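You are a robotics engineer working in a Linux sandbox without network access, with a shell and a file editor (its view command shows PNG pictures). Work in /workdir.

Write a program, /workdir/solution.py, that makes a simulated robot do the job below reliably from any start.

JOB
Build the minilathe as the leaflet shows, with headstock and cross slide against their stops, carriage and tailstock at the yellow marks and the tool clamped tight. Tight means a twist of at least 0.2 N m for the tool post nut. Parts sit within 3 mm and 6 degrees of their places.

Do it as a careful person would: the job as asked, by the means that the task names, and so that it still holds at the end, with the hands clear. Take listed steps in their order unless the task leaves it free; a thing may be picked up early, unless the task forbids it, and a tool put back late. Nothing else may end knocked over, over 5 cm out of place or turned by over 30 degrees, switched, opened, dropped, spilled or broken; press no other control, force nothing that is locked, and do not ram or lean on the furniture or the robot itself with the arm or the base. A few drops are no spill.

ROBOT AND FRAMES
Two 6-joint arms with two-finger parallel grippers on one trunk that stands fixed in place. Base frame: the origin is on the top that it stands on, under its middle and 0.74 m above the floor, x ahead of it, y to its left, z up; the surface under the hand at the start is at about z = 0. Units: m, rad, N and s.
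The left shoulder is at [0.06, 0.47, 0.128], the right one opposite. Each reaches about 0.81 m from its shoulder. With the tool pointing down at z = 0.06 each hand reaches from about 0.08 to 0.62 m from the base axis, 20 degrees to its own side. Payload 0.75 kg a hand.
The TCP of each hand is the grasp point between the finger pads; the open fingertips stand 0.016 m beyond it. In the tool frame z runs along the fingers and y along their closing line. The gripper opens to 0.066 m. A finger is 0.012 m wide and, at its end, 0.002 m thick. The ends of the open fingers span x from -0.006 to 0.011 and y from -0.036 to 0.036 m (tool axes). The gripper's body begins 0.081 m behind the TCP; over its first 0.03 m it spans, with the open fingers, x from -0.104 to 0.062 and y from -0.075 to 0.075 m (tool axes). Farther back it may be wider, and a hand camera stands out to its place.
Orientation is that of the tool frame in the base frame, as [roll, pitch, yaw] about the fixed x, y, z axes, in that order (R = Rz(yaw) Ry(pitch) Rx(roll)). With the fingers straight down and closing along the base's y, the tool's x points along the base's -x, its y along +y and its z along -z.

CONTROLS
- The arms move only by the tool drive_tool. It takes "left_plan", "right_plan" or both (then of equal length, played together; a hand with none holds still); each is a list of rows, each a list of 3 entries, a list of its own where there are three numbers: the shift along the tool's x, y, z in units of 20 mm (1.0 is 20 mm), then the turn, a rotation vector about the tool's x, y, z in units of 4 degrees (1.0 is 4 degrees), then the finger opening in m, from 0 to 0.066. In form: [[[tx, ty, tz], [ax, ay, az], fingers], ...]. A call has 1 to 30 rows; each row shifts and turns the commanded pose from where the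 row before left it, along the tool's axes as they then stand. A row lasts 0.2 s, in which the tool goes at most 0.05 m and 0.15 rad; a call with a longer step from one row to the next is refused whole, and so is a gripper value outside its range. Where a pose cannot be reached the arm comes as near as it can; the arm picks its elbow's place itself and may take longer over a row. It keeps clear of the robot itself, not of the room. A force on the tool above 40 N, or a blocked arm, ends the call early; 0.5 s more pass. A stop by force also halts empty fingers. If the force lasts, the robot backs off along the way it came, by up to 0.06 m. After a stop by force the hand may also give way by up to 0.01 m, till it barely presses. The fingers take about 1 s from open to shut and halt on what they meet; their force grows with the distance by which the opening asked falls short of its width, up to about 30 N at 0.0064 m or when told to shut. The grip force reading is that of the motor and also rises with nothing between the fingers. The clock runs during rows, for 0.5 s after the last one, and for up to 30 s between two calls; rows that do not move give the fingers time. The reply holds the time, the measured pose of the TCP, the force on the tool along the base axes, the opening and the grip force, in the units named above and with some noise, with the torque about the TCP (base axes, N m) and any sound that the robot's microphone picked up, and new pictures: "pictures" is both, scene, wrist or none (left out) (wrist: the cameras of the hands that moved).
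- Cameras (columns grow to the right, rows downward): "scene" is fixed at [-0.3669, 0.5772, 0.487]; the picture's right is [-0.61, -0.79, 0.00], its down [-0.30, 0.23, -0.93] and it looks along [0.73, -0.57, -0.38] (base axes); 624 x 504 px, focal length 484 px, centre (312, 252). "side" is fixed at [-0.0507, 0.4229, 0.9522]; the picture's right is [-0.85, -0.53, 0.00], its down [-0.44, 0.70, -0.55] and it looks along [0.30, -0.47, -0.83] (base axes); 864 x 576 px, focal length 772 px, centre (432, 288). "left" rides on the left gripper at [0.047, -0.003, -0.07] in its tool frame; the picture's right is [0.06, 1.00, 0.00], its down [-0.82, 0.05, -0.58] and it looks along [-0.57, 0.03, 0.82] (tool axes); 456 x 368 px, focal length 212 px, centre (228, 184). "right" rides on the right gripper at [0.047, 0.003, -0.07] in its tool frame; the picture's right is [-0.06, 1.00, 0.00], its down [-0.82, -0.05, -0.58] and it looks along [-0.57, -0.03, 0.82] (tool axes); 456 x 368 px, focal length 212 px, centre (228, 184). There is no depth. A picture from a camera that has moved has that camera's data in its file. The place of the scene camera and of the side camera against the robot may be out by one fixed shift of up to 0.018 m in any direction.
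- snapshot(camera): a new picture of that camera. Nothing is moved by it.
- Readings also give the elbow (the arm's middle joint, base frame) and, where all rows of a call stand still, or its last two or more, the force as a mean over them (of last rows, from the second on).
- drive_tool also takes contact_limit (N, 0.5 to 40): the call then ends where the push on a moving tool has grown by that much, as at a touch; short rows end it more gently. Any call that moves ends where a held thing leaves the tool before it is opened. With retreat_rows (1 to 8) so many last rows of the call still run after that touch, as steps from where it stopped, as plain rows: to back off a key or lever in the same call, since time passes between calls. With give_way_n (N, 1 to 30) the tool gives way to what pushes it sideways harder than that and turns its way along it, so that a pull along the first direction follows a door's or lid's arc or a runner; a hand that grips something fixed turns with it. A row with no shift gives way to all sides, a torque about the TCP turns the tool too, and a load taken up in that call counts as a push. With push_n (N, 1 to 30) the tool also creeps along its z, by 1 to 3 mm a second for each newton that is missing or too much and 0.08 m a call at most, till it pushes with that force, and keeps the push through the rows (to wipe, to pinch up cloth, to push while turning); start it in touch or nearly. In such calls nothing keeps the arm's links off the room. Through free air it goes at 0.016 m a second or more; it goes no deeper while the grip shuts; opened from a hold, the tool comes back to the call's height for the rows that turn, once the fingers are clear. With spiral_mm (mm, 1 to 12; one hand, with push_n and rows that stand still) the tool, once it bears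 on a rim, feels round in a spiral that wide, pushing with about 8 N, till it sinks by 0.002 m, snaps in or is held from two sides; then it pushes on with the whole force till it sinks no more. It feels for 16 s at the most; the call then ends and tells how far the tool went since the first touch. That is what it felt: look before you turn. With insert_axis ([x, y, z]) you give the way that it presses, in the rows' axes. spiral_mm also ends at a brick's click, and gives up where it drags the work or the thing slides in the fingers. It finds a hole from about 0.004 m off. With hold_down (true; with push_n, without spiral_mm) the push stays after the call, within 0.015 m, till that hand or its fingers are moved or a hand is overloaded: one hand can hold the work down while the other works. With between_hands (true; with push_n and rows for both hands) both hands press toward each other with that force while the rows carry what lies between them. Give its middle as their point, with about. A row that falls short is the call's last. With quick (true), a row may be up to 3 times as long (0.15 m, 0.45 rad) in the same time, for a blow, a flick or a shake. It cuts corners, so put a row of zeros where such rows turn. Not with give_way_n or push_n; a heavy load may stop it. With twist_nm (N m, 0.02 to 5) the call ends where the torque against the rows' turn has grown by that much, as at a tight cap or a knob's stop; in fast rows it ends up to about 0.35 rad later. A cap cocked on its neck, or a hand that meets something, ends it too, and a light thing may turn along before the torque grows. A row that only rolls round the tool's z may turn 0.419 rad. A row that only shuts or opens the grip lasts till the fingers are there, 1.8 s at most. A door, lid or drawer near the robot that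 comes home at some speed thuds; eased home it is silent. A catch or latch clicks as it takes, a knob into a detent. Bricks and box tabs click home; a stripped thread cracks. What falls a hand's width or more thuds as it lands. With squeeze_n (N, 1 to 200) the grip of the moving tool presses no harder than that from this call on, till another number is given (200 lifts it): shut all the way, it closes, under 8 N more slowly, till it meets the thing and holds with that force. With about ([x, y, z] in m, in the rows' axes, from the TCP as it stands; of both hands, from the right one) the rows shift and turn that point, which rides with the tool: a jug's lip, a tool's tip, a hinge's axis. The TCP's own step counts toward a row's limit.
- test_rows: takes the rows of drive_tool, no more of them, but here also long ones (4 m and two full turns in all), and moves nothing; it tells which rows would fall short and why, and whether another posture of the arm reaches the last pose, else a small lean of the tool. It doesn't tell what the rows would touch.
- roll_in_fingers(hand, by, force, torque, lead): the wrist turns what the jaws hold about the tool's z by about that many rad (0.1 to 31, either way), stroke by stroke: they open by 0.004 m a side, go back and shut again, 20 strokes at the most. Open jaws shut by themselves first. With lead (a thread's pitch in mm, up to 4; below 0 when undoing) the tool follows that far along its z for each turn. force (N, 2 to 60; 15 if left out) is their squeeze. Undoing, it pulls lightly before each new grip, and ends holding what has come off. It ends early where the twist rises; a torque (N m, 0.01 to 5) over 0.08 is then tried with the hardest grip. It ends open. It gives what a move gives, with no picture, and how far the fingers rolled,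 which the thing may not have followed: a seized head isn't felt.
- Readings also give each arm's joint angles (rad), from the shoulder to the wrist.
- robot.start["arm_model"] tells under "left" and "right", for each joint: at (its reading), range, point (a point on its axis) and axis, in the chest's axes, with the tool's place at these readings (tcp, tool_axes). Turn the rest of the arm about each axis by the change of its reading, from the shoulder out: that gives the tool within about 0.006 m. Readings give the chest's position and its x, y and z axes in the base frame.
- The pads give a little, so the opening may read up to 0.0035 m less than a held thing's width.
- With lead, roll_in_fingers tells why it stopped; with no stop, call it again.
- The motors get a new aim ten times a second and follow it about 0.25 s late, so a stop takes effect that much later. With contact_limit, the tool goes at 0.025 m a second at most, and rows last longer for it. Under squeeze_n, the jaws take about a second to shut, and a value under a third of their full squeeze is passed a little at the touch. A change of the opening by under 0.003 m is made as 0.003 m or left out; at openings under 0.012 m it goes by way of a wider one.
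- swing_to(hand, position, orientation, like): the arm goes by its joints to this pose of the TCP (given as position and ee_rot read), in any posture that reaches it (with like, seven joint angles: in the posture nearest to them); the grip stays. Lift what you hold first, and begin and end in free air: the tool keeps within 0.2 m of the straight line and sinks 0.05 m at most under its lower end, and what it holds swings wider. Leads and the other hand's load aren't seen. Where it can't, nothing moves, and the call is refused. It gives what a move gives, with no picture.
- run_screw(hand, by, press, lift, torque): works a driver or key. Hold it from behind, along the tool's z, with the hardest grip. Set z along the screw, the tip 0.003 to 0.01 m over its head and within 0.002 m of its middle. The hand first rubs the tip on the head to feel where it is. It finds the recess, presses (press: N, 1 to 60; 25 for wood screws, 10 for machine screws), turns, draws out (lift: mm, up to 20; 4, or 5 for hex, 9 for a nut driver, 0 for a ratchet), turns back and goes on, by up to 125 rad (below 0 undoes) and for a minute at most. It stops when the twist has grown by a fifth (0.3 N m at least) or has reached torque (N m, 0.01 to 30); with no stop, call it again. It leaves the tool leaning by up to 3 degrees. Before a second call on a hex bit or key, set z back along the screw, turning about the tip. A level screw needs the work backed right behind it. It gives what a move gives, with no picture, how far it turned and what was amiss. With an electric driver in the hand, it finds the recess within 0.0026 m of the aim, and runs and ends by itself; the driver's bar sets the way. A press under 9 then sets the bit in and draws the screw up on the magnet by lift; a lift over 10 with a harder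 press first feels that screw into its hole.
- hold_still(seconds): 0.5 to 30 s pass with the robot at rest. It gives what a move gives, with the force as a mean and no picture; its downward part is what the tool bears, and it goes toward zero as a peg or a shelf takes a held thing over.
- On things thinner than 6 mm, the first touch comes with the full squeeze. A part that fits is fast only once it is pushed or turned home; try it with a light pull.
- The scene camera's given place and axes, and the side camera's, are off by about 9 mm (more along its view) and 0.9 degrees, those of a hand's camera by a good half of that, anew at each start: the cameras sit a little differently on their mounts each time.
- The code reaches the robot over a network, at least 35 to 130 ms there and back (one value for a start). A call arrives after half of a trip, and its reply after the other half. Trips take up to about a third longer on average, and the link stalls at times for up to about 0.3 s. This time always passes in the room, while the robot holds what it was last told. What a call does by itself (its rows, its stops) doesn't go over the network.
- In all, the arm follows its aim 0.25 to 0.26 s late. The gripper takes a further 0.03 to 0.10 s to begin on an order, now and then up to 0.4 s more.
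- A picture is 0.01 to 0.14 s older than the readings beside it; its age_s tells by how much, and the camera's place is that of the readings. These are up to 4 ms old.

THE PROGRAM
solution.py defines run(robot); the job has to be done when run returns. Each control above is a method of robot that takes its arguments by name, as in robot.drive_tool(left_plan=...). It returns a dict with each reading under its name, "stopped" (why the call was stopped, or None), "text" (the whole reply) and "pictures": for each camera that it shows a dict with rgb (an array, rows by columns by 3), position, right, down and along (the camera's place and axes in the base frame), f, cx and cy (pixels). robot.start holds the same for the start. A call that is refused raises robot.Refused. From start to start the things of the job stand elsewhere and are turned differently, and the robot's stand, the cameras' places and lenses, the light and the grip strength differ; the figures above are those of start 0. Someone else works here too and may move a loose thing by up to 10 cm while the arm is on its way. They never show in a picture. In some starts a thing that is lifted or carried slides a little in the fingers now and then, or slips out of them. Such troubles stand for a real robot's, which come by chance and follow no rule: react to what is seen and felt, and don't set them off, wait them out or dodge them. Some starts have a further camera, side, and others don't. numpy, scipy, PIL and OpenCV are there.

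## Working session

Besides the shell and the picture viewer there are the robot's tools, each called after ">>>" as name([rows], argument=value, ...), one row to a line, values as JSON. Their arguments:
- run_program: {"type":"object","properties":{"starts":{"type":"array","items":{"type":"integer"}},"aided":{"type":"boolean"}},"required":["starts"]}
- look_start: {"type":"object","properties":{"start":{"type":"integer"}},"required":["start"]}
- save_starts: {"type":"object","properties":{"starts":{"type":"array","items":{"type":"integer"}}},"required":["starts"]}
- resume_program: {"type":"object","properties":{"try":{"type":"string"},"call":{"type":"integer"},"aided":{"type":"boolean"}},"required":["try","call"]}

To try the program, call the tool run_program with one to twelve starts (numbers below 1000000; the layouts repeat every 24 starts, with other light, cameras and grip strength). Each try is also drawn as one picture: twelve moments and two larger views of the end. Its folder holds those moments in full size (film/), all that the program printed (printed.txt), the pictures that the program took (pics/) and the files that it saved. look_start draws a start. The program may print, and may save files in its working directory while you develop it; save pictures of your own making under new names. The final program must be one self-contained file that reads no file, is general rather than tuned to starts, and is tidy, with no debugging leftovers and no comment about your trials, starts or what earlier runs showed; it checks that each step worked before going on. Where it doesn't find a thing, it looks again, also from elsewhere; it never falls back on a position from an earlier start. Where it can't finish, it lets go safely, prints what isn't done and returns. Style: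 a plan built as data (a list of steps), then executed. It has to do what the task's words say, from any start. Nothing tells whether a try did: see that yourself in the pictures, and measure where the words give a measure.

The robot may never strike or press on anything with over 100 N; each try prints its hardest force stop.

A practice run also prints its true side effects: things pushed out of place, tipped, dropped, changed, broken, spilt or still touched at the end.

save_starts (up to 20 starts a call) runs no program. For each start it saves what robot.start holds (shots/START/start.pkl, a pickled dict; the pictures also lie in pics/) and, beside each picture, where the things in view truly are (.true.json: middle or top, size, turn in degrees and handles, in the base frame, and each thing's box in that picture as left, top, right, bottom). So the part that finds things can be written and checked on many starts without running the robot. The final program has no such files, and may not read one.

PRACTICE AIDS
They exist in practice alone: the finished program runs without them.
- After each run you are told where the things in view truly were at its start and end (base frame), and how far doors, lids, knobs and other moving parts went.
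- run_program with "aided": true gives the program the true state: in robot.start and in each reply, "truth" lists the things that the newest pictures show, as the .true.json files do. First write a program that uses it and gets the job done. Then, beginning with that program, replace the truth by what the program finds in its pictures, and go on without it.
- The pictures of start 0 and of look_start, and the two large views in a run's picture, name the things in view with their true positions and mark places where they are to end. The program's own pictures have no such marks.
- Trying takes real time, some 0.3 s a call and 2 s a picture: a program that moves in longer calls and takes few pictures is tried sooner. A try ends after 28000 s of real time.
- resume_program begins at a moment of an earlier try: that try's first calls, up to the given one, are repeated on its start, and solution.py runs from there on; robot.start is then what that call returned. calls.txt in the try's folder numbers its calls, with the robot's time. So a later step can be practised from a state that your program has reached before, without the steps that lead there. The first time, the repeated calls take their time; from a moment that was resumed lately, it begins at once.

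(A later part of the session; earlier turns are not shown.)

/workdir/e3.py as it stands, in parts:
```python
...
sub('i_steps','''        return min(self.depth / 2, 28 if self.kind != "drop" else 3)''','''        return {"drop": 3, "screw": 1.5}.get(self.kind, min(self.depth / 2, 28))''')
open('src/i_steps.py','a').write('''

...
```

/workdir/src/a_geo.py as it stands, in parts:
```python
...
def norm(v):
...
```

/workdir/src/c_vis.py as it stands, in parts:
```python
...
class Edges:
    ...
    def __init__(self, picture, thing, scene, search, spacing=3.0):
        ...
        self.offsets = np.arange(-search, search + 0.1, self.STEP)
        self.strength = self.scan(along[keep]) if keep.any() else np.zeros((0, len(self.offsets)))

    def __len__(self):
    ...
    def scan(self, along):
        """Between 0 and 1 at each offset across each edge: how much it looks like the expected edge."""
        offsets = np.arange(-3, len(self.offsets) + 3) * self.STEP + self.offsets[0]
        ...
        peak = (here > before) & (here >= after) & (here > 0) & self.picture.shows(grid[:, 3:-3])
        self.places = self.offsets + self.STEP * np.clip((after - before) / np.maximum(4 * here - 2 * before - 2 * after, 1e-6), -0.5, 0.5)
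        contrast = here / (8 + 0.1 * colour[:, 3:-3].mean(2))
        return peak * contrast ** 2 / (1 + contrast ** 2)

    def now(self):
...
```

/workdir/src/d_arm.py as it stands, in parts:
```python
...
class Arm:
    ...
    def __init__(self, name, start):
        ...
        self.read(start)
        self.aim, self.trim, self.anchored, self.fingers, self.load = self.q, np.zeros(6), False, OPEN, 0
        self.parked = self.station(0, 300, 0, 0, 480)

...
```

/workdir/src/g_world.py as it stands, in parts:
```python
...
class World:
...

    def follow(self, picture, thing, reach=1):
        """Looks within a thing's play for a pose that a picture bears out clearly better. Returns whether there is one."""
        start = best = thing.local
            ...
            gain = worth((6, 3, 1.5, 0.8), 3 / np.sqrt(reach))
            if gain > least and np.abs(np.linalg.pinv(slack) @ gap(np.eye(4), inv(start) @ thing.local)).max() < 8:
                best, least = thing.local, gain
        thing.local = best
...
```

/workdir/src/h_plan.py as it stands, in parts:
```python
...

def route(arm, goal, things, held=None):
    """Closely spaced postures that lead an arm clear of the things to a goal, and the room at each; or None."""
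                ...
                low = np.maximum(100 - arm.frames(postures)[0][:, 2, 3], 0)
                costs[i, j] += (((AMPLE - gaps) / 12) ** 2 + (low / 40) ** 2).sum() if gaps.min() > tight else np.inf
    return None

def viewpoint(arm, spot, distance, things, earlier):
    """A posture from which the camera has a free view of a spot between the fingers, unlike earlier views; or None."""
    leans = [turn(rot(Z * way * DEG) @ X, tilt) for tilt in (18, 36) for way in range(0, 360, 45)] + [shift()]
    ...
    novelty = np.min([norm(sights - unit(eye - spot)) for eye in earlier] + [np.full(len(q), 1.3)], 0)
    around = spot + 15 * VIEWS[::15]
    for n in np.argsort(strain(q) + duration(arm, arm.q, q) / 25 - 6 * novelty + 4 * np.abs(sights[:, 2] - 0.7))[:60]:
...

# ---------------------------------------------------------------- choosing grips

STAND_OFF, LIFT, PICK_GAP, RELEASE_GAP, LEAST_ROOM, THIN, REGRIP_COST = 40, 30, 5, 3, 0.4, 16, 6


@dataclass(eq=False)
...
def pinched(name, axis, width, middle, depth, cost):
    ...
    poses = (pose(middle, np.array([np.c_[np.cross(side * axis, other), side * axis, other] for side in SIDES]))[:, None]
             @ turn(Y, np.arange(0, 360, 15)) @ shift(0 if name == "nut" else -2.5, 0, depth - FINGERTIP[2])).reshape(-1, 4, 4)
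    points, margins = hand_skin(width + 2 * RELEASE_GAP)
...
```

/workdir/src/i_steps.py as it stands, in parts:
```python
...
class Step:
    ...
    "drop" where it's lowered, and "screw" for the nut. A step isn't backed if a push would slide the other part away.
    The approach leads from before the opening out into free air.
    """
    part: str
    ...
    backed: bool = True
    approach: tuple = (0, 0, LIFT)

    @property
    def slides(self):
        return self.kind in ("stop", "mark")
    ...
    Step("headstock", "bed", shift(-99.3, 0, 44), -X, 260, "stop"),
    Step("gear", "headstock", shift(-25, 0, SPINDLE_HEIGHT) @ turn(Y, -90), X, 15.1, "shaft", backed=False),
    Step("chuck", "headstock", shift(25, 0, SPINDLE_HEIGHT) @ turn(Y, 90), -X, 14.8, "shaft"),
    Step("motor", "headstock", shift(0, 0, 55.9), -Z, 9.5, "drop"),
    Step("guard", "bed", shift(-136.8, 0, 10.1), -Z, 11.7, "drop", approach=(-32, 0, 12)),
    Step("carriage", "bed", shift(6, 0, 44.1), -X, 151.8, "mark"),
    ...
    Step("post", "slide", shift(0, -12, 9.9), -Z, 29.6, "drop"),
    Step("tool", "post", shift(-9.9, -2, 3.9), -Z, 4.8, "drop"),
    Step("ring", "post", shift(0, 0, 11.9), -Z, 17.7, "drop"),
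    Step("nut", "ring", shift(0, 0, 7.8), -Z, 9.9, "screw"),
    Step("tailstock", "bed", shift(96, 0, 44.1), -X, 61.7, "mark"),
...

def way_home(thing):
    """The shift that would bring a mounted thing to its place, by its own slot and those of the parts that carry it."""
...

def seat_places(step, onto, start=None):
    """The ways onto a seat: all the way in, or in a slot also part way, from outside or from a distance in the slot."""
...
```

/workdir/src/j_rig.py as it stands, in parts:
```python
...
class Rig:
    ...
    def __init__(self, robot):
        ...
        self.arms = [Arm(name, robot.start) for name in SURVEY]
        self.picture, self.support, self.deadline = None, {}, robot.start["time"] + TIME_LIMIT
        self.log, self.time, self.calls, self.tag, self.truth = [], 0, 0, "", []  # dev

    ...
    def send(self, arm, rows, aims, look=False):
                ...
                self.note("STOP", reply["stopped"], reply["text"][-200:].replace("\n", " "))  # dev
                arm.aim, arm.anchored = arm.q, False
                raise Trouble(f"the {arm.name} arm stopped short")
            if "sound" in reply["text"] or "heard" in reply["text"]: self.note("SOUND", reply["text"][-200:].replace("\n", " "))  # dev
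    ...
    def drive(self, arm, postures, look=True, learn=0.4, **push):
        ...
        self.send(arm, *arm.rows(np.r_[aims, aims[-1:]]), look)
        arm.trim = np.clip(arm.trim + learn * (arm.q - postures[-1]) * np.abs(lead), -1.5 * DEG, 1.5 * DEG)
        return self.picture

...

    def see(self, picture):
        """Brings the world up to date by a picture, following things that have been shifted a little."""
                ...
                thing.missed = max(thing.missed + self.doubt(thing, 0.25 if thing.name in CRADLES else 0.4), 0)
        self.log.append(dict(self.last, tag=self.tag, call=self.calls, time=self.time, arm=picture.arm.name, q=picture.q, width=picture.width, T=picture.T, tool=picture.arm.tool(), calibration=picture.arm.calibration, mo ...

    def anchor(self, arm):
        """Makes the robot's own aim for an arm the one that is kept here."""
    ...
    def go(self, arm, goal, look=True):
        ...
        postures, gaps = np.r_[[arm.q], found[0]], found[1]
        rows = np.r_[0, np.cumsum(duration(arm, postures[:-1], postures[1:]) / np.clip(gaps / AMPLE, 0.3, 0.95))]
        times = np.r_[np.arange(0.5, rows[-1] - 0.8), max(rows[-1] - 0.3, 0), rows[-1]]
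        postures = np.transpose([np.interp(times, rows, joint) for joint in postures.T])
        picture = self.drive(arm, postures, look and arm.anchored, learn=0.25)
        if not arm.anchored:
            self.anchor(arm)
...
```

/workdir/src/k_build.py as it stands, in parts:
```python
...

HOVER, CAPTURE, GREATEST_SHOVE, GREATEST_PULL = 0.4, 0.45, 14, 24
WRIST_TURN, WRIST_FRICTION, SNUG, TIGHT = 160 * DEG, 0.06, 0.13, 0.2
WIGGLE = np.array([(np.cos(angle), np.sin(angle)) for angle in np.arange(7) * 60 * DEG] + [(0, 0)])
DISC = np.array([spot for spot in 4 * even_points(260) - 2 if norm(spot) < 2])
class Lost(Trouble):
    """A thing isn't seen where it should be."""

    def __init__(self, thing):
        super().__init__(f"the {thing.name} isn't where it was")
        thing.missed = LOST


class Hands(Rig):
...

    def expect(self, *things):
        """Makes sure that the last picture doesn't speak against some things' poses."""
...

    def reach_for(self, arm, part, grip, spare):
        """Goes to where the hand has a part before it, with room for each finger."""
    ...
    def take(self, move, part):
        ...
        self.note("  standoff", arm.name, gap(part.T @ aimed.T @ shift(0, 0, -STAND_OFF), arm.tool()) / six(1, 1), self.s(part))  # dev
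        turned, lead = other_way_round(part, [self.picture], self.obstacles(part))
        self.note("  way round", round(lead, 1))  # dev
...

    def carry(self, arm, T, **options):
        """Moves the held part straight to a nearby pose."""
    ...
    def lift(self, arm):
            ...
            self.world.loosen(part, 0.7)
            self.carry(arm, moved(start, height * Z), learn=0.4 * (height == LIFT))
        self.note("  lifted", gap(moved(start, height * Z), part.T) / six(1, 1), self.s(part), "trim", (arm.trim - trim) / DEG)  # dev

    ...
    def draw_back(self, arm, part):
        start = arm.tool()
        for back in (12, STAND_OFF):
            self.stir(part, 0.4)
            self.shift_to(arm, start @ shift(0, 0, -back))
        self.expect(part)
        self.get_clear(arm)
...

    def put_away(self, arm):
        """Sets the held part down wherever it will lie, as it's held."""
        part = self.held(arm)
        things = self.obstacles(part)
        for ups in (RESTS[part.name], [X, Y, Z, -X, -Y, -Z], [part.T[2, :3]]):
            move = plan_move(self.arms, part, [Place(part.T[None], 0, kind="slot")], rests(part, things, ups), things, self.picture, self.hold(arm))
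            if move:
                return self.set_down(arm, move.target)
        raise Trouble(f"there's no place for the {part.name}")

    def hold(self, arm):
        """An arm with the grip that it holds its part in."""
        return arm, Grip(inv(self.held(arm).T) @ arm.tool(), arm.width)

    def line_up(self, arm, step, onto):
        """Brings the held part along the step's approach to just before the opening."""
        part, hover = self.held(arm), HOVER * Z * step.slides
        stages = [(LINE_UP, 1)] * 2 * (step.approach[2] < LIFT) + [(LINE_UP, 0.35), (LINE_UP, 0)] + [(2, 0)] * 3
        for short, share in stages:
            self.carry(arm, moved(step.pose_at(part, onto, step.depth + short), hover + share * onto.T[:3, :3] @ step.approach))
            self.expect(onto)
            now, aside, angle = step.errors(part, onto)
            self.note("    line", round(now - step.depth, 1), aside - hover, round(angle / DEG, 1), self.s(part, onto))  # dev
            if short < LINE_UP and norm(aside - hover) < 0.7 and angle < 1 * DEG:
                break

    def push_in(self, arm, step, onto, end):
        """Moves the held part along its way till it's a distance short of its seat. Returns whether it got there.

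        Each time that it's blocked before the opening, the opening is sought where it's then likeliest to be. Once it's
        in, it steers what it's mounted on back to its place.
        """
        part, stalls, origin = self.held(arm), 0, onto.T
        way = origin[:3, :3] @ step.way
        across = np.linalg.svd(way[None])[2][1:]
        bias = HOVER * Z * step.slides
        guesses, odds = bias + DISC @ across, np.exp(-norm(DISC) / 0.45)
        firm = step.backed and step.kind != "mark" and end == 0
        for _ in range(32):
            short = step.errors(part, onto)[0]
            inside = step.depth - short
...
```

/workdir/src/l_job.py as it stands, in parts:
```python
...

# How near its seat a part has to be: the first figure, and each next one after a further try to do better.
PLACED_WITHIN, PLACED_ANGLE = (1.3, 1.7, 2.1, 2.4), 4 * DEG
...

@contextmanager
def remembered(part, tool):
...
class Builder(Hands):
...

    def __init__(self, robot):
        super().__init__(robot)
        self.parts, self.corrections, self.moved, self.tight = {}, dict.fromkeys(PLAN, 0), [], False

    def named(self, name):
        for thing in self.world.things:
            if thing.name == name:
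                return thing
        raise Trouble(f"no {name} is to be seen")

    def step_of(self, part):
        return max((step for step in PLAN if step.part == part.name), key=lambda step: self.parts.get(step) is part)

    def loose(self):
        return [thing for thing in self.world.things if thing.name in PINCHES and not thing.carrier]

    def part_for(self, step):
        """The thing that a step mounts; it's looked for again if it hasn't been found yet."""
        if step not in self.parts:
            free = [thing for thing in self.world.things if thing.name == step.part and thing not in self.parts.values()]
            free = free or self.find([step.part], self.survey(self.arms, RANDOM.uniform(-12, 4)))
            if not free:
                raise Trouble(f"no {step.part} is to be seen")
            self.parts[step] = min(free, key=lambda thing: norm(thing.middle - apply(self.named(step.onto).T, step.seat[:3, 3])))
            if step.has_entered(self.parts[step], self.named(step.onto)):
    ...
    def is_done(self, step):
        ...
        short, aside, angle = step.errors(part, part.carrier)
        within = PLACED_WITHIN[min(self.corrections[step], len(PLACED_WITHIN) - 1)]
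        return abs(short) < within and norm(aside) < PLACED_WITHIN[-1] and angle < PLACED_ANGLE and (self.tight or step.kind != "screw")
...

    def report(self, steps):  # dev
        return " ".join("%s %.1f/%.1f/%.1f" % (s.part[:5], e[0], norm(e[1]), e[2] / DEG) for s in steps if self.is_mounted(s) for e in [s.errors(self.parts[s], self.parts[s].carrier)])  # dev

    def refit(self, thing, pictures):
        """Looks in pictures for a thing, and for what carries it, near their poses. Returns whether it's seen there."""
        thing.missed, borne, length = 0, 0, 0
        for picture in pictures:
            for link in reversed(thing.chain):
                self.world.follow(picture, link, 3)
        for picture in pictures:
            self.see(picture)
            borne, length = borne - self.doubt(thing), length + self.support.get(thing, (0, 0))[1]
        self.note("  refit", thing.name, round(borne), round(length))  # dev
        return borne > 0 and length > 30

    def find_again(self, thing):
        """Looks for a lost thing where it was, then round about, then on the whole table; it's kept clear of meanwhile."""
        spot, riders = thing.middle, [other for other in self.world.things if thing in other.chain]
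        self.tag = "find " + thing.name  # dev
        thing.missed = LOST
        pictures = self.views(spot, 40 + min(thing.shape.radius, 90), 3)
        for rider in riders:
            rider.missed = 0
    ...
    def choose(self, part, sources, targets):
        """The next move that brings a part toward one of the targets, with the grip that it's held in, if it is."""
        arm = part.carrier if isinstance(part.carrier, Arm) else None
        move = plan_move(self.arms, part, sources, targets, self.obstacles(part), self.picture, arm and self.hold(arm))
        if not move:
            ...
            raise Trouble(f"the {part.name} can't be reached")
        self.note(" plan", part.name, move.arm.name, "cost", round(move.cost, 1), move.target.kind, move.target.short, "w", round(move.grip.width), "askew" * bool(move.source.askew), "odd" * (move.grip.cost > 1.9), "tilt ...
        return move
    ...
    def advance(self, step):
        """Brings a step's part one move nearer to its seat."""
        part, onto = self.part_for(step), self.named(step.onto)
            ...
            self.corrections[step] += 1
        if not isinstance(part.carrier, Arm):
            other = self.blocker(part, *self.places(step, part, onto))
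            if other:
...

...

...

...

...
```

```bash
cd /workdir && cat ed.py && cat > e1.py <<'E'
from ed import *
# vision
sub('src/c_vis.py','''        self.strength = self.scan(along[keep]) if keep.any() else np.zeros((0, len(self.offsets)))
''','''        self.places, self.strength = self.scan(along[keep]) if keep.any() else np.zeros((2, 0, len(self.offsets)))
''')
sub('src/c_vis.py','''        """Between 0 and 1 at each offset across each edge: how much it looks like the expected edge."""''',
'''        """At each offset across each edge: the nearest peak, and from 0 to 1 how much it looks like the expected edge."""''')
sub('src/c_vis.py','''        self.places = self.offsets + self.STEP * np.clip((after - before) / np.maximum(4 * here - 2 * before - 2 * after, 1e-6), -0.5, 0.5)
''','''        aside = np.clip((after - before) / np.maximum(4 * here - 2 * before - 2 * after, 1e-6), -0.5, 0.5)
''')
sub('src/c_vis.py','''        return peak * contrast ** 2 / (1 + contrast ** 2)
''','''        return self.offsets + self.STEP * aside, peak * contrast ** 2 / (1 + contrast ** 2)
''')
# world
sub('src/g_world.py','''    def follow(self, picture, thing, reach=1):
        """Looks within a thing's play for a pose that a picture bears out clearly better. Returns whether there is one."""''',
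'''    def follow(self, picture, thing, reach, is_possible):
        """Looks within a thing's play for a pose that a picture bears out clearly better. Returns whether there is one."""''')
sub('src/g_world.py','''            if gain > least and np.abs(np.linalg.pinv(slack) @ gap(np.eye(4), inv(start) @ thing.local)).max() < 8:
''','''            shifted = np.linalg.pinv(slack) @ gap(np.eye(4), inv(start) @ thing.local)
            if gain > least and np.abs(shifted).max() < 8 and is_possible(thing):
''')
# arm
sub('src/d_arm.py','''        self.aim, self.trim, self.anchored, self.fingers, self.load = self.q, np.zeros(6), False, OPEN, 0
''','''        self.aim, self.trim, self.anchored, self.fingers, self.load, self.stops = self.q, np.zeros(6), False, OPEN, 0, 0
''')
# planning
sub('src/h_plan.py','''                costs[i, j] += (((AMPLE - gaps) / 12) ** 2 + (low / 40) ** 2).sum() if gaps.min() > tight else np.inf
''','''                risks = ((AMPLE - gaps) / 12) ** 2 + (low / 40) ** 2 + 1 / top_pace(postures) - 1
                costs[i, j] += risks.sum() if gaps.min() > tight else np.inf
''')
sub('src/h_plan.py','''def route(arm''','''def top_pace(q):
    """The share of the full speed at which a nearly stretched arm doesn't take its own friction for a force on the tool."""
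    return np.clip((q[..., 2] / DEG - 30) / 42, 0.25, 1)


def route(arm''')
between('src/h_plan.py','''    around = spot + 15 * VIEWS[::15]''','''# ---------------------------------------------------------------- choosing grips''','''    costs = strain(q) + duration(arm, arm.q, q) / 25 - 6 * novelty + 4 * np.abs(sights[:, 2] - 0.7)
    around, others = spot + 15 * VIEWS[::15], [thing for thing in things if norm(thing.middle - spot) > 20]
    best, least = None, np.inf
    for n in np.argsort(costs)[:200]:
        if costs[n] < least:
            hidden = (cast(others, eyes[n], unit(around - eyes[n]))[0] < norm(around - eyes[n]) - 30).mean()
            if hidden < 0.75 and costs[n] + 8 * hidden < least and arm_room(arm, q[n:n + 1], OPEN, things)[0] > 14:
                best, least = q[n], costs[n] + 8 * hidden
    return best


''')
sub('src/h_plan.py','''"""A posture from which the camera has a free view of a spot between the fingers, unlike earlier views; or None."""''','''"""A posture from which the camera has a good view of a spot between the fingers, unlike earlier views; or None."""''')
sub('src/h_plan.py','''STAND_OFF, LIFT, PICK_GAP, RELEASE_GAP, LEAST_ROOM, THIN, REGRIP_COST = 40, 30, 5, 3, 0.4, 16, 6
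''','''STAND_OFF, LIFT, PICK_GAP, RELEASE_GAP, LEAST_ROOM, THIN, REGRIP_COST = 40, 30, 5, 3, 0.4, 16, 6
PAD_MIDDLE = 2.5
''')
sub('src/h_plan.py','''shift(0 if name == "nut" else -2.5, 0, depth''','''shift(-PAD_MIDDLE * (name != "nut"), 0, depth''')
# steps
sub('src/i_steps.py','''    The approach leads from before the opening out into free air.
''','''    The approach leads from before the opening out into free air. The part may cover an earlier one, which then can't be
    put right any more, and it may serve as a handle by which the sliding parts under it are drawn to their places.
''')
sub('src/i_steps.py','''    approach: tuple = (0, 0, LIFT)
''','''    approach: tuple = (0, 0, LIFT)
    covers: str = None
    handle: bool = False
''')
sub('src/i_steps.py','''shift(-25, 0, SPINDLE_HEIGHT) @ turn(Y, -90), X, 15.1,''','''shift(-25.8, 0, SPINDLE_HEIGHT) @ turn(Y, -90), X, 14.3,''')
sub('src/i_steps.py','''-Z, 9.5, "drop"),''','''-Z, 9.5, "drop", handle=True),''')
sub('src/i_steps.py','''approach=(-32, 0, 12)),''','''approach=(-32, 0, 12), covers="gear"),''')
sub('src/i_steps.py','''-Z, 4.8, "drop"),''','''-Z, 4.8, "drop", covers="post"),''')
sub('src/i_steps.py','''-Z, 17.7, "drop"),''','''-Z, 17.7, "drop", covers="tool"),''')
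sub('src/i_steps.py','''-Z, 9.9, "screw"),''','''-Z, 9.9, "screw", covers="ring", handle=True),''')
between('src/i_steps.py','''def way_home(thing):''','''def seat_places''','''def mounting(thing):
    """The step that has put a thing on what carries it; None if it's loose or held."""
    onto = thing.carrier.name if thing.carrier else None
    return next((step for step in PLAN if (step.part, step.onto) == (thing.name, onto)), None)


def slides(thing):
    return bool(mounting(thing)) and mounting(thing).slides


def is_possible(thing):
    """Whether a thing's pose isn't one beyond a seat that would have stopped it."""
    step = mounting(thing)
    return not step or step.kind == "mark" or step.errors(thing, thing.carrier)[0] > -2


def way_home(thing):
    """The shift that would bring a mounted thing to its place, by its own slot and those of the parts that carry it."""
    total = np.zeros(3)
    for link in filter(slides, thing.chain):
        step = mounting(link)
        short = step.errors(link, link.carrier)[0]
        total += link.carrier.T[:3, :3] @ step.way * (max(short, 0) if step.kind == "stop" else short)
    return total


''')
# rig
f='src/j_rig.py'
sub(f,'''        self.picture, self.support, self.deadline = None, {}, robot.start["time"] + TIME_LIMIT
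''','''        self.picture, self.support, self.stirred, self.deadline = None, {}, [], robot.start["time"] + TIME_LIMIT
''')
sub(f,'''                arm.aim, arm.anchored = arm.q, False
''','''                arm.aim, arm.anchored, arm.stops = arm.q, False, arm.stops + 1
''')
sub(f,'''        arm.trim = np.clip(arm.trim + learn * (arm.q - postures[-1]) * np.abs(lead), -1.5 * DEG, 1.5 * DEG)
''','''        arm.trim = np.clip(arm.trim + learn * np.clip(arm.q - postures[-1], -DEG, DEG) * np.abs(lead), -1.5 * DEG, 1.5 * DEG)
''')
between(f,'''    def see(self, picture):''','''        self.log.append(''','''    def stir(self, thing, share, handled=False):
        """Allows for a touch having moved a thing, more so if it's itself handled, and all that carries it."""
        self.stirred = [thing] * handled + [link for link in thing.chain[handled:] if slides(link)]
        for link in thing.chain:
            self.world.loosen(link, share / 4 if link.name == "bed" else share)

    def see(self, picture):
        """Brings the world up to date by a picture, following things that have been shifted a little."""
        if self.world:
            picture.mask_fingers()
            watched = [thing for thing in self.world.things if thing.name not in SCENERY and thing.missed < LOST]
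            self.support = self.world.see(picture, watched)
            for thing in sorted(self.support, key=self.doubt, reverse=True)[:2]:
                movers = [link for link in thing.chain if link in self.stirred or isinstance(link.carrier, Arm)]
                movers = movers if mounting(thing) else [thing] * (thing.name not in CRADLES)
                before = [link.T for link in movers], self.support.get(thing, 0)  # dev
                if self.doubt(thing) > 3 and any(self.world.follow(picture, link, 1, is_possible) for link in movers):
                    self.support = self.world.see(picture, watched)
                    self.note("  followed", thing.name, np.round(before[1], 2), self.s(thing), *(gap(T, link.T) / six(1, 1) for T, link in zip(before[0], movers)))  # dev
            for thing in self.support:
                if not mounting(thing):
                    thing.missed = max(thing.missed + self.doubt(thing, 0.25 if thing.name in CRADLES else 0.4), 0)
            self.stirred = []
''')
sub(f,'''    def anchor(self, arm):''','''    def measure(self, thing, trials, pictures):
        """Moves a thing to the one of some poses that pictures bear out clearly better, if any. Returns how well they do."""
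        others, start, frame = self.obstacles(thing), thing.local, thing.local @ inv(thing.T)
        pictures = [picture for picture in pictures if picture.may_show(thing)]

        def worth(T):
            thing.local = frame @ T
            return sum(e.length * (e.support() - 0.5) for e in fit(thing, pictures, others, [1], 0.3 * thing.play))

        worths = np.array([worth(T) for T in (thing.T, *trials)])
        thing.local = start
        if worths.max() > worths[0] + TELLTALE:
            self.note("  measured", thing.name, worths.round())  # dev
            self.world.put(thing, trials[worths.argmax() - 1], thing.play, thing.carrier)
            for picture in pictures:
                self.see(picture)
        return worths.max()

    def anchor(self, arm):''')
sub(f,'''        rows = np.r_[0, np.cumsum(duration(arm, postures[:-1], postures[1:]) / np.clip(gaps / AMPLE, 0.3, 0.95))]
''','''        pace = np.minimum(np.clip(gaps / AMPLE, 0.3, 0.95), top_pace(postures[1:])) / min(1 + arm.stops, 3)
        rows = np.r_[0, np.cumsum(duration(arm, postures[:-1], postures[1:]) / pace)]
''')
sub(f,'''        picture = self.drive(arm, postures, look and arm.anchored, learn=0.25)
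''','''        arm.trim = arm.trim * np.exp(-norm(goal - arm.q) / (400 * DEG))
        picture = self.drive(arm, postures, look and arm.anchored, learn=0.25)
        arm.stops = 0
''')
E
python3 e1.py; grep -n "TELLTALE\|FAIR_SUPPORT\|CLEAR_SUPPORT" src/f_find.py | head -4; grep -n "\.places\|\.scan(" src/*.py
```

```text
def sub(f,a,b,n=1):
    f='src/'+f+'.py' if '.' not in f else f
    s=open(f).read()
    assert s.count(a)>=1,(f,a)
    assert n==0 or s.count(a)==1,('many',f,a)
    open(f,'w').write(s.replace(a,b))
def between(f,a,b,new):
    """replaces from the start of a up to (not including) b; b None = end of file"""
    f='src/'+f+'.py' if '.' not in f else f
    s=open(f).read();i=s.index(a);j=len(s) if b is None else s.index(b,i+1)
    open(f,'w').write(s[:i]+new+s[j:])
9:LEAST_EVIDENCE, FAIR_SUPPORT, CLEAR_SUPPORT, TELLTALE = 60, 0.55, 0.72, 9
258:        if best.support > CLEAR_SUPPORT or (attempt and best.evidence < 1.03 * before.evidence):
277:        if best.support > CLEAR_SUPPORT or best.evidence < LEAST_EVIDENCE:
288:        finds.append(improve(search, name, best.T @ pose(best.shape.body), views, 1 if max(finds).support > CLEAR_SUPPORT else 3))
src/c_vis.py:137:        self.places, self.strength = self.scan(along[keep]) if keep.any() else np.zeros((2, 0, len(self.offsets)))
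src/c_vis.py:166:        away = self.places - offsets[:, None]
src/l_job.py:223:            other = self.blocker(part, *self.places(step, part, onto))
src/l_job.py:226:            self.pick_up(part, *self.places(step, part, onto))
src/l_job.py:227:        move = self.choose(part, *self.places(step, part, onto))
```

```bash
cd /workdir && cat > e2.py <<'E'
from ed import *
f='src/k_build.py'
between(f,'''HOVER, CAPTURE,''','''WIGGLE =''','''HOVER, CAPTURE, BLOCKED, GREATEST_SHOVE, GREATEST_PULL, DRAG_LIFT = 0.4, 0.45, 4.5, 14, 22, 9
WRIST_TURN, WRIST_FRICTION, SNUG, TIGHT, FREE_TURNS = 160 * DEG, 0.06, 0.14, 0.2, 5.6
# The distances from a grip at which the hand stops for a look, and how far off it may be at each.
STAGES = ((STAND_OFF, 4), (20, 3), (6, 2.5), (0, 1))
''')
between(f,'''    def expect(self, *things):''','''    def reach_for''','''    def __init__(self, robot):
        super().__init__(robot)
        self.grips_taken, self.tight = [], False

    def expect(self, *things):
        """Makes sure that the last picture doesn't speak against some things' poses; a held one may have slid."""
        for thing in things:
            held = isinstance(thing.carrier, Arm)
            if self.doubt(thing, 0.45) > 4 and held and self.world.follow(self.picture, thing, 3, is_possible):
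                self.note("  slid", thing.name, self.s(thing))  # dev
                self.see(self.picture)
            if self.doubt(thing, 0.45) > 4:
                self.note("  lost", thing.name, self.s(thing))  # dev
                raise Lost(thing)

    def plan(self, part, sources, targets):
        """The next move that brings a part toward a target, or None. If it's held, its grip or the one meant is kept."""
        arm, holdings = part.carrier, [None]
        if isinstance(arm, Arm):
            holdings = [(arm, Grip(inv(part.T) @ arm.tool(), arm.width)), (arm, self.grips_taken[-1])]
        moves = (plan_move(self.arms, part, sources, targets, self.obstacles(part), self.picture, held) for held in holdings)
        return next(filter(None, moves), None)

''')
between(f,'''        turned, lead = other_way_round(part, [self.picture]''','''    def carry(''','''        self.hand_over(arm, part, move.grip, self.close_in(arm, part, aimed))

    def close_in(self, arm, part, grip, stages=STAGES):
        """Brings the open fingers round a part, stage by stage, and shuts them. Returns their offset from the grip."""
        def offset(back=0):
            return gap(shift(0, 0, -back), inv(part.T @ grip.T) @ arm.tool())

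        opening = arm.fingers
        try:
            for (back, within), _ in product(stages, range(3)):
                if norm(offset(back)[:3]) > within:
                    self.stir(part, 0.1, handled=True)
                    self.shift_to(arm, part.T @ grip.T @ shift(0, 0, -back))
                    self.expect(part)
                if norm(offset(back)[:3]) > within + 3:
                    self.note("  off", back, offset(back) / six(1, 1))  # dev
                    raise Trouble(f"the fingers don't get round the {part.name}")
            self.set_fingers(arm, 0)
            self.note("  gripped", offset() / six(1, 1), self.s(part), "width", round(arm.width, 1), grip.width)  # dev
            if not -3.5 < arm.width - grip.width < 2:
                self.set_fingers(arm, opening)
                raise Lost(part)
        except Trouble:
            self.shift_to(arm, arm.tool() @ shift(0, 0, -STAND_OFF))
            raise
        return offset()

    def hand_over(self, arm, part, grip, offset):
        """Enters a part as held; the fingers have taken up some of their offset from the grip."""
        held = stepped(grip.T, offset * (1, 0, 1, 0, 1, 0))
        self.world.put(part, arm.tool() @ inv(held), play_in_hand(held), arm)
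        self.grips_taken.append(grip)

    def drag(self, move, bed):
        """Grips the bed and draws it over the table, easing its weight and pulling the harder the more it lags.

        The pads creep along it meanwhile, so each picture is searched for how far it has really come.
        """
        arm, pull, length = move.arm, GREATEST_PULL / 2, 4
        self.tag = "drag"  # dev
        self.reach_for(arm, bed, move.grip, PICK_GAP)
        self.close_in(arm, bed, move.grip)
        try:
            for _ in range(3 * len(move.target.path) + 6):
                start = apply(arm.tool(), FINGERTIP)
                at, _, height = apply(inv(bed.T), start)
                lefts = apply(move.target.path, at * X) - apply(bed.T, at * X)
                if norm(lefts[-1]) < 4 or abs(at) > 120 or height > 36:
                    break
                left = lefts[min(norm(lefts).argmin() + 1, len(lefts) - 1)]
                way, length = unit(left), min(norm(left), length)
                grip = moved(move.grip.T, (at, 0, height) - apply(move.grip.T, FINGERTIP))
                self.shift_to(arm, dragged(bed.T, at, length * way) @ grip, look=False, learn=0,
                              push=pull * way + DRAG_LIFT * Z, about=FINGERTIP)
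                gain = (apply(arm.tool(), FINGERTIP) - start) * (1, 1, 0)
                self.world.put(bed, dragged(bed.T, at, gain), LEVEL)
                self.look(arm)
                self.measure(bed, bed.T @ pose(np.outer(np.arange(-16, 17, 2), X)), [self.picture])
                self.note("    drag", length * way, gain, "pull", round(pull, 1), "at", round(at, 1), round(height, 1), "force", self.last["force"], bed.T[:2, 3], round(np.arctan2(bed.T[1, 0], bed.T[0, 0]) / DEG, 1), self.s(bed), round(arm.width, 1))  # dev
                self.expect(bed)
                pull = np.clip(pull + 3 - 4 * min(gain @ way / length, 1.5), 4, GREATEST_PULL)
                length = np.clip(gain @ way + 3, 4, DRAG_STRIDE)
        finally:
            self.drive(arm, [arm.q], look=False, learn=0)
            self.set_fingers(arm, OPEN)
            self.world.loosen(bed, 2)
            self.draw_back(arm, bed)
        self.measure(bed, bed.T @ pose(np.outer(np.arange(-60, 61, 2), X)), self.views(bed.middle, 170, 2))

''')
sub(f,'''            self.carry(arm, moved(start, height * Z), learn=0.4 * (height == LIFT))
''','''            self.carry(arm, moved(start, height * Z), look=height == LIFT, learn=0.4 * (height == LIFT))
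''')
sub(f,'''        for back in (12, STAND_OFF):
            self.stir(part, 0.4)
            self.shift_to(arm, start @ shift(0, 0, -back))
''','''        self.stir(part, 0.6, handled=True)
        for back in (12, STAND_OFF):
            self.shift_to(arm, start @ shift(0, 0, -back), look=back == STAND_OFF)
''')
between(f,'''    def put_away(self, arm):''',None,'''    def put_away(self, arm):
        """Sets the held part down wherever it will lie, as it's held."""
        part = self.held(arm)
        for ups in (RESTS[part.name], [X, Y, Z, -X, -Y, -Z], [part.T[2, :3]]):
            move = self.plan(part, [Place(part.T[None], 0, kind="slot")], rests(part, self.obstacles(part), ups))
            if move:
                return self.set_down(arm, move.target)
        raise Trouble(f"there's no place for the {part.name}")

    def line_up(self, arm, step, onto):
        """Brings the held part along the step's approach to just before the opening."""
        def stage(short, share):
            return moved(step.pose_at(part, onto, step.depth + short), hover + share * onto.T[:3, :3] @ step.approach)

        part, hover = self.held(arm), HOVER * Z * step.slides
        for _ in range(3):
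            if norm(gap(part.T, stage(LINE_UP, 1))[:3]) > (1.3 if step.approach[2] < LIFT else 3.3):
                self.carry(arm, stage(LINE_UP, 1))
                self.note("    top", gap(stage(LINE_UP, 1), part.T) / six(1, 1), self.s(part, onto))  # dev
        for short, share in [(LINE_UP, 0.35), (LINE_UP, 0)] + [(2, 0)] * 3:
            self.stir(onto, 0.1)
            self.carry(arm, stage(short, share))
            self.expect(onto)
            now, aside, angle = step.errors(part, onto)
            self.note("    line", round(now - step.depth, 1), aside - hover, round(angle / DEG, 1), self.s(part, onto))  # dev
            if norm(gap(part.T, stage(short, share))[:3]) > BLOCKED:
                self.carry(arm, stage(LINE_UP, 1))
                raise Trouble(f"the {part.name} doesn't get before its opening")
            if short < LINE_UP and norm(aside - hover) < 0.7 and angle < 1 * DEG:
                break

    def push_in(self, arm, step, onto, end):
        """Moves the held part along its way till it's a distance short of its seat. Returns whether it got there.

        Each time that it's blocked before the opening, the opening is sought where it's then likeliest to be. Once it's
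        in, it steers what it's mounted on back to its place.
        """
        part, stalls, origin = self.held(arm), 0, onto.T
        way = origin[:3, :3] @ step.way
        across = np.linalg.svd(way[None])[2][1:]
        bias = HOVER * Z * step.slides
        guesses, odds = bias + DISC @ across, np.exp(-norm(DISC) / 0.45)
        firm = step.backed and step.kind != "mark" and end == 0
        for _ in range(32):
            short = step.errors(part, onto)[0]
            inside = step.depth - short
            home = way_home(onto) * (inside > 3 and end < step.depth)
            homing = max(home @ way - (0.4 if firm else 1), 0) * (end == 0)
            left = short - end + homing
            if abs(left) < (6 if end > 20 else 0.4 if firm else 0.7) + 0.7 * min(stalls, 1 if step.backed else 3):
                return True
            if stalls > (3 if inside > 2 else 8) or norm(gap(origin, onto.T)[:3]) > GREATEST_SHOVE:
                break
            longest = 2.5 if stalls else max(1.5 - inside, 1.5) if inside < 2 else min(1 + 2 * inside, 40)
            stride = np.clip(left + 0.8 * firm, -12, longest)
            aim = moved(step.pose_at(part, onto, short - stride), bias + np.clip(across @ home, -2, 2) @ across)
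            tool, before = aim @ inv(arm.eye() @ part.local), apply(part.T, step.lead)
            self.stir(onto, 0.3)
            self.world.loosen(part, 0.15)
            if stalls:
                wiggle = 0.7 * WIGGLE @ across - 0.6 * np.outer(np.linspace(stride, 0, len(WIGGLE)), way)
                self.drive(arm, arm.solve(moved(tool, wiggle)), learn=0, about=apply(inv(tool) @ part.T, step.lead),
                           push=way * np.sign(stride) * min(stalls, 4) * step.backed)
            else:
                self.shift_to(arm, tool, learn=0)
            self.expect(part, onto)
            now, aside, angle = step.errors(part, onto)
            gain = (apply(part.T, step.lead) - before) @ way if (firm or homing) and now < 2 else short - now
            stalls = stalls + 1 if gain / stride < 0.3 and (now < step.depth + 1.5 or abs(stride) > 2.4) else 0
            if now < step.depth - 2:
                bias = 0.6 * bias + 0.4 * aside
            elif stalls:
                odds = odds * (1 - 0.8 * np.exp(-0.5 * (norm(guesses - aside) / CAPTURE) ** 2))
                bias = guesses[(np.exp(-0.5 * (norm(guesses[:, None] - guesses) / CAPTURE) ** 2) @ odds).argmax()]
            self.note("    push", round(stride, 1), "->", round(now, 1), aside, round(angle / DEG, 1), stalls, "bias", bias, "onto", gap(origin, onto.T)[:3], self.s(part, onto))  # dev
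        return False

    def withdraw(self, arm, step, onto):
        """Takes the held part back out into free air."""
        self.push_in(arm, step, onto, step.depth + LINE_UP)
        self.carry(arm, moved(self.held(arm).T, onto.T[:3, :3] @ step.approach))

    def mount(self, move, step, onto):
        """Puts the held part onto its seat, or as far toward it as the move goes."""
        arm, part = move.arm, self.held(move.arm)
        self.tag = "mount " + part.name  # dev
        if not step.has_entered(part, onto):
            self.bring(arm, move.target.path[0])
            self.expect(onto)
            self.line_up(arm, step, onto)
        end = min(step.depth - 2.5, step.errors(part, onto)[0]) if step.kind == "screw" else move.target.short
        if not self.push_in(arm, step, onto, end) and not step.has_entered(part, onto, step.hold):
            self.withdraw(arm, step, onto)
            raise Trouble(f"the {part.name} doesn't go in")
        if step.kind == "screw" and not self.tight:
            self.screw(arm, step, onto)
        if step.handle:
            self.steer_home(arm, onto)
        self.let_go(arm, step.pose_at(part, onto, step.errors(part, onto)[0]), step.play, onto)
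        now, aside, angle = step.errors(part, onto)  # dev
        self.note("  released", round(now, 1), aside, round(angle / DEG, 1), self.s(part), "home", way_home(onto))  # dev

    def steer_home(self, arm, onto):
        """By the part that is held on them, draws the parts under it to their places, leading them the more they lag."""
        lead = np.zeros(3)
        for _ in range(4):
            if norm(way_home(onto)) > 0.9:
                self.stir(onto, 0.5)
                self.carry(arm, moved(self.held(arm).T, way_home(onto) + lead), learn=0)
                lead = np.clip(lead + way_home(onto), -3.5, 3.5)
                self.note("    steered", way_home(onto))  # dev

    def stroke(self, arm, free, snug):
        """Turns the held nut by an angle that is free, then bit by bit till it comes snug, or if it is, till the pads slip.

        The stroke also ends with the wrist's range or the grip. Returns the greatest twist.
        """
        twists, width = [0], arm.width
        with suppress(Trouble):
            for _ in range(9 if snug else 17):
                angle = min(5 * DEG if snug else max(free, 20 * DEG), WRIST_TURN - arm.q[5])
                if angle < 3 * DEG or arm.width < width - 2 or twists[-1] > (2 * TIGHT if snug else SNUG):
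                    break
                self.roll(arm, angle, look=False)
                twists, free = twists + [arm.twist], free - angle
                if max(twists) > TIGHT and twists[-1] < max(twists) - 0.12:
                    break
        self.note("   stroke", "snug" * bool(snug), round(arm.q[5] / DEG), np.array(twists[1:]), round(width, 1), round(arm.width, 1))  # dev
        return max(twists)

    def grip_afresh(self, arm, step, onto, snug):
        """Lets go of the nut, turns the wrist back and grips the nut again: on the wrist's axis, or if snug, mid-pad."""
        nut = self.held(arm)
        grip = min(grips(nut.name), key=lambda grip: grip.T[2, 2] + grip.cost)
        grip = Grip(grip.T @ shift(-PAD_MIDDLE * snug), grip.width)
        self.world.put(nut, step.pose_at(nut, onto, step.errors(nut, onto)[0]), step.play, onto)
        self.set_fingers(arm, grip.width + 3 * PICK_GAP)
        self.stir(nut, 0.6, handled=True)
        self.roll(arm, (min(arm.q[5], WRIST_TURN - 55 * DEG) if snug else -WRIST_TURN) - arm.q[5])
        turned = Thing(nut.name, nut.shape, arm.tool() @ inv(grip.T))
        self.world.put(nut, step.pose_at(turned, onto, step.errors(nut, onto)[0]), step.play, onto)
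        self.note("    short", round(step.errors(nut, onto)[0], 1), "hand", gap(nut.T @ grip.T, arm.tool())[:3], "home", way_home(onto)[:2], self.s(nut, onto))  # dev
        self.hand_over(arm, nut, grip, self.close_in(arm, nut, grip, STAGES[-1:]))

    def screw(self, arm, step, onto):
        """Turns the held nut down, stroke by stroke, till the twist shows it tight with something to spare."""
        arm.load, snug, twists = 0, False, np.zeros(0)
        free = 360 * DEG * min(step.errors(self.held(arm), onto)[0] - 2, FREE_TURNS)
        for _ in range(18):
            self.checkpoint(step)  # dev
            start = arm.q[5]
            twists = np.r_[twists, self.stroke(arm, free, snug)]
            free, snug = free - (arm.q[5] - start), bool(twists[-1] > SNUG or twists.max() > TIGHT)
            net = twists - WRIST_FRICTION
            self.tight = net.max() > TIGHT
            self.grip_afresh(arm, step, onto, snug)
            if net.max() > 1.6 * TIGHT or (net > 1.2 * TIGHT).sum() > 1 or (twists > SNUG).sum() > 5:
                break
            if norm(way_home(onto)) > 4:
                self.steer_home(arm, onto)
''')
f='src/l_job.py'
between(f,'''# How near its seat''','''@contextmanager''','''# How near its seat a part has to be. Each correction widens that a little, up to a limit.
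SLID_WITHIN, SEATED_WITHIN, WIDENING, PLACED_WITHIN, PLACED_ANGLE = 1.2, 1.8, 0.4, 2.4, 4 * DEG
NEARLY, CORRECTIONS, TRIES, MISSED, CONTRADICTED = 9, 4, 20, 20, -10
SETBACKS = Trouble, ArithmeticError, LookupError, ValueError


''')
sub(f,'''        self.parts, self.corrections, self.moved, self.tight = {}, dict.fromkeys(PLAN, 0), [], False
''','''        self.parts, self.corrections, self.moved = {}, dict.fromkeys(PLAN, 0), []
''')
between(f,'''        within = PLACED_WITHIN[min(''','''    def report(''','''        within = min((SLID_WITHIN if step.slides else SEATED_WITHIN) + WIDENING * self.corrections[step], PLACED_WITHIN)
        return (-(within if step.kind == "mark" else 4) < short < within and norm(aside) < PLACED_WITHIN
                and angle < PLACED_ANGLE and (self.tight or step.kind != "screw"))

    def is_open(self, step):
        """Whether a step isn't done and something can still be done about it."""
        covered = any(other.covers == step.part and self.is_mounted(other) for other in PLAN)
        return not self.is_mounted(step) or not (self.is_done(step) or covered or self.corrections[step] >= CORRECTIONS)

    def is_nearly_done(self, step):
        return self.is_mounted(step) and abs(step.errors(self.parts[step], self.parts[step].carrier)[0]) < NEARLY

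    def riding_steps(self, step):
        """The steps whose parts a step's part carries."""
        return [other for other in PLAN if other in self.parts and self.parts.get(step) in self.parts[other].chain[1:]]

    def gauge(self, part, pictures):
        """Puts a mounted part where along its way pictures bear it out best. Returns whether they don't speak against it."""
        step, onto = mounting(part), part.carrier
        shorts = np.round(step.errors(part, onto)[0] / 2) * 2 + np.arange(-22, 23, 2)
        shorts = shorts[((shorts >= 0) | (step.kind == "mark")) & (shorts < step.depth)]
        return self.measure(part, [step.pose_at(part, onto, short) for short in shorts], pictures) > CONTRADICTED

    def inspect(self, steps, spots, distance):
        """Measures afresh, in views of some spots, how far some steps' parts are from their seats."""
        self.tag = "inspect"  # dev
        before = self.report(steps)  # dev
        parts = [self.parts[step] for step in steps]
        for step, part in zip(steps, parts):
            self.world.put(part, step.pose_at(part, part.carrier, step.errors(part, part.carrier)[0]), step.play, part.carrier)
        pictures = [picture for spot in spots for picture in self.views(spot, distance, 2)]
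        amiss = [part for part in parts if not self.gauge(part, pictures)]
        self.note("  inspected", len(pictures), before, "\\n             ->", self.report(steps), [t.name for t in amiss])  # dev
        if amiss:
            raise Lost(*amiss)

''')
between(f,'''    def refit(self''','''    def find_again''','''    def refit(self, thing, pictures):
        """Looks in pictures for a thing, and for what carries it, near their poses. Returns whether it's seen there."""
        if mounting(thing):
            return [self.gauge(link, pictures) for link in reversed(thing.chain[:-1])][-1]
        for picture in pictures:
            self.world.follow(picture, thing, 3, is_possible)
        if thing.name in PINCHES and len(pictures) > 2:
            turned, lead = other_way_round(thing, pictures, self.obstacles(thing))
            self.note("  way round", round(lead, 1))  # dev
            if lead > 2 * TELLTALE:
                self.world.put(thing, turned, LYING)
        borne = length = 0
        for picture in pictures:
            self.see(picture)
            borne, length = borne - self.doubt(thing), length + self.support.get(thing, (0, 0))[1]
        self.note("  refit", thing.name, round(borne), round(length))  # dev
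        return borne > 0 and length > 30

''')
between(f,'''        arm = part.carrier if isinstance(part.carrier, Arm) else None
        move = plan_move''','''        self.note(" plan"''','''        move = self.plan(part, sources, targets)
        if not move:
            if isinstance(part.carrier, Arm):
                self.free_hand(part.carrier)
            raise Trouble(f"the {part.name} can't be reached")
''')
sub(f,'''"""The next move that brings a part toward one of the targets, with the grip that it's held in, if it is."""''','''"""The next move that brings a part toward one of the targets; without one, the part is let go."""''')
sub(f,'''"odd" * (move.grip.cost > 1.9)''','''"odd" * bool(move.grip.cost > 1.9)''')
between(f,'''        """Brings a step's part one move nearer''','''        if not isinstance(part.carrier, Arm):
            other''','''        """Brings a step's part one move nearer to its seat; a sliding part is put right by a handle on it, if it has one."""
        part = self.part_for(step)
        if self.is_nearly_done(step):
            self.inspect([step], [part.middle], 45 + part.shape.radius)
            if self.is_done(step):
                return
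            self.corrections[step] += 1
        step = next((other for other in self.riding_steps(step) if other.handle and step.slides), step)
        part, onto = self.parts[step], self.named(step.onto)
''')
sub(f,'''not self.world.follow(self.picture, part, 3):''','''not self.world.follow(self.picture, part, 3, is_possible):''')
sub(f,'''        while not any(map(self.held, self.arms)):
            lost = [thing for thing in self.world.things if thing.missed > MISSED]
            if not lost:
                break
''','''        for _ in PLAN:
            lost = [thing for thing in self.world.things if thing.missed > MISSED]
            if not lost or any(map(self.held, self.arms)):
                break
''')
between(f,'''    def next_step(self):''','''    def finish(''','''    def next_step(self):
        """The step whose part is in a hand, or else the first open one; parts that later steps may shove are put right last."""
        def can_wait(step):
            return step.slides and self.is_nearly_done(step) and bool(self.riding_steps(step))

        held = [step for step, part in self.parts.items() if isinstance(part.carrier, Arm)]
        return next(iter(held + sorted(filter(self.is_open, PLAN), key=can_wait)), None)

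    def prepare(self):
        """Makes room till there's nothing more to do."""
        for _ in range(12):
            try:
                self.recover()
                self.checkpoint(PLAN[0])  # dev
                if not self.make_room():
                    return
            except SETBACKS as error:
                print(f"making room: {error}")
                if not isinstance(error, Trouble): __import__("traceback").print_exc()  # dev

    def build(self):
        """Does the next step again and again, till a last look finds nothing open or one step has taken too many tries."""
        tries, last_look = dict.fromkeys(PLAN + [None], 0), None
        while max(tries.values()) < TRIES:
            step = self.next_step()
            try:
                self.recover()
                step = self.next_step()
                self.checkpoint(step or PLAN[-1])  # dev
                if step:
                    self.advance(step)
                elif last_look == len(self.grips_taken):
                    return
                else:
                    last_look = len(self.grips_taken)
                    self.inspect(PLAN, apply(self.named("bed").T, [(x, 0, 80) for x in (-100, 0, 105)]), 110)
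                tries[step] += 1
            except SETBACKS as error:
                print(f"{step.part if step else 'last look'}: {error}")
                if not isinstance(error, Trouble): __import__("traceback").print_exc()  # dev
                tries[step] += 2

''')
sub(f,'''    except (Trouble, OutOfTime) as error:
        print(f"Giving up''','''    except (*SETBACKS, OutOfTime) as error:
        print(f"Giving up''')
sub(f,'''with suppress(Trouble, OutOfTime):''','''with suppress(*SETBACKS, OutOfTime):''')
sub('src/k_build.py','''    """A thing isn't seen where it should be."""

    def __init__(self, thing):
        super().__init__(f"the {thing.name} isn't where it was")
        thing.missed = LOST
''','''    """Things aren't seen where they should be."""

    def __init__(self, *things):
        super().__init__(f"the {things[0].name} isn't where it was")
        for thing in things:
            thing.missed = LOST
''')
sub('src/j_rig.py','''e.length * (e.support() - 0.5) for e in fit(thing, pictures, others, [1]''','''e.length * (e.support() - 0.45) for e in fit(thing, pictures, others, [1]''')
E
python3 e2.py; sed -n 1,400p src/l_job.py | grep -n "def find_again" -A32; cat build.py; python3 -m pyflakes --version
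```

```text
118:    def find_again(self, thing):
119-        """Looks for a lost thing where it was, then round about, then on the whole table; it's kept clear of meanwhile."""
120-        spot, riders = thing.middle, [other for other in self.world.things if thing in other.chain]
121-        self.tag = "find " + thing.name  # dev
122-        thing.missed = LOST
123-        pictures = self.views(spot, 40 + min(thing.shape.radius, 90), 3)
124-        for rider in riders:
125-            rider.missed = 0
126-        if self.refit(thing, pictures):
127-            return None if thing.carrier else self.settle(thing, thing.T)
128-        for rider in riders:
129-            rider.missed = LOST
130-        if thing.name in FIXTURES:
131-            search = Search(self.survey(self.arms), self.sighted())
132-            found = [find_fixture(search, thing.name, *(spot[:2, None] + (-140, 140)), 180).thing]
133-        else:
134-            pictures += self.views(spot, 190, 4)
135-            found = (pictures and self.find([thing.name], pictures, spot)
136-                     or self.find([thing.name], self.survey(self.arms, RANDOM.uniform(-12, 4))))
137-        if not found:
138-            raise Trouble(f"no {thing.name} is to be seen")
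139-        self.world.things = [other for other in self.world.things if other not in found]
140-        self.settle(thing, found[0].T)
141-        for rider in riders:
142-            rider.missed = 0
143-
144-    def settle(self, thing, T):
145-        """Enters a thing that has been found, as mounted if it's seen to be."""
146-        self.world.put(thing, T, LEVEL if thing.name in FIXTURES else LYING)
147-        self.parts = {step: part for step, part in self.parts.items() if part is not thing}
148-        for step, onto in product(PLAN, self.world.things):
149-            if (step.part, step.onto) == (thing.name, onto.name) and step.has_entered(thing, onto):
150-                self.world.put(thing, T, step.play, onto)
import sys,re,glob
# python3 build.py [final] extra.py ... : concatenates src + extras into solution.py; 'final' drops lines ending '# dev'
final='final' in sys.argv
files=sorted(glob.glob('src/[a-z]_*.py'))+[a for a in sys.argv[1:] if a!='final']
out=''.join(l for f in files for l in open(f) if not l.startswith('from src.') and not(final and l.rstrip().endswith('# dev')))
out=re.sub(r'\n{4,}','\n\n\n',out);out=re.sub(r'\n{3,}(    def )',r'\n\n\1',out).rstrip()+'\n'
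open('solution.py','w').write(out)
python3.13: No module named pyflakes
```

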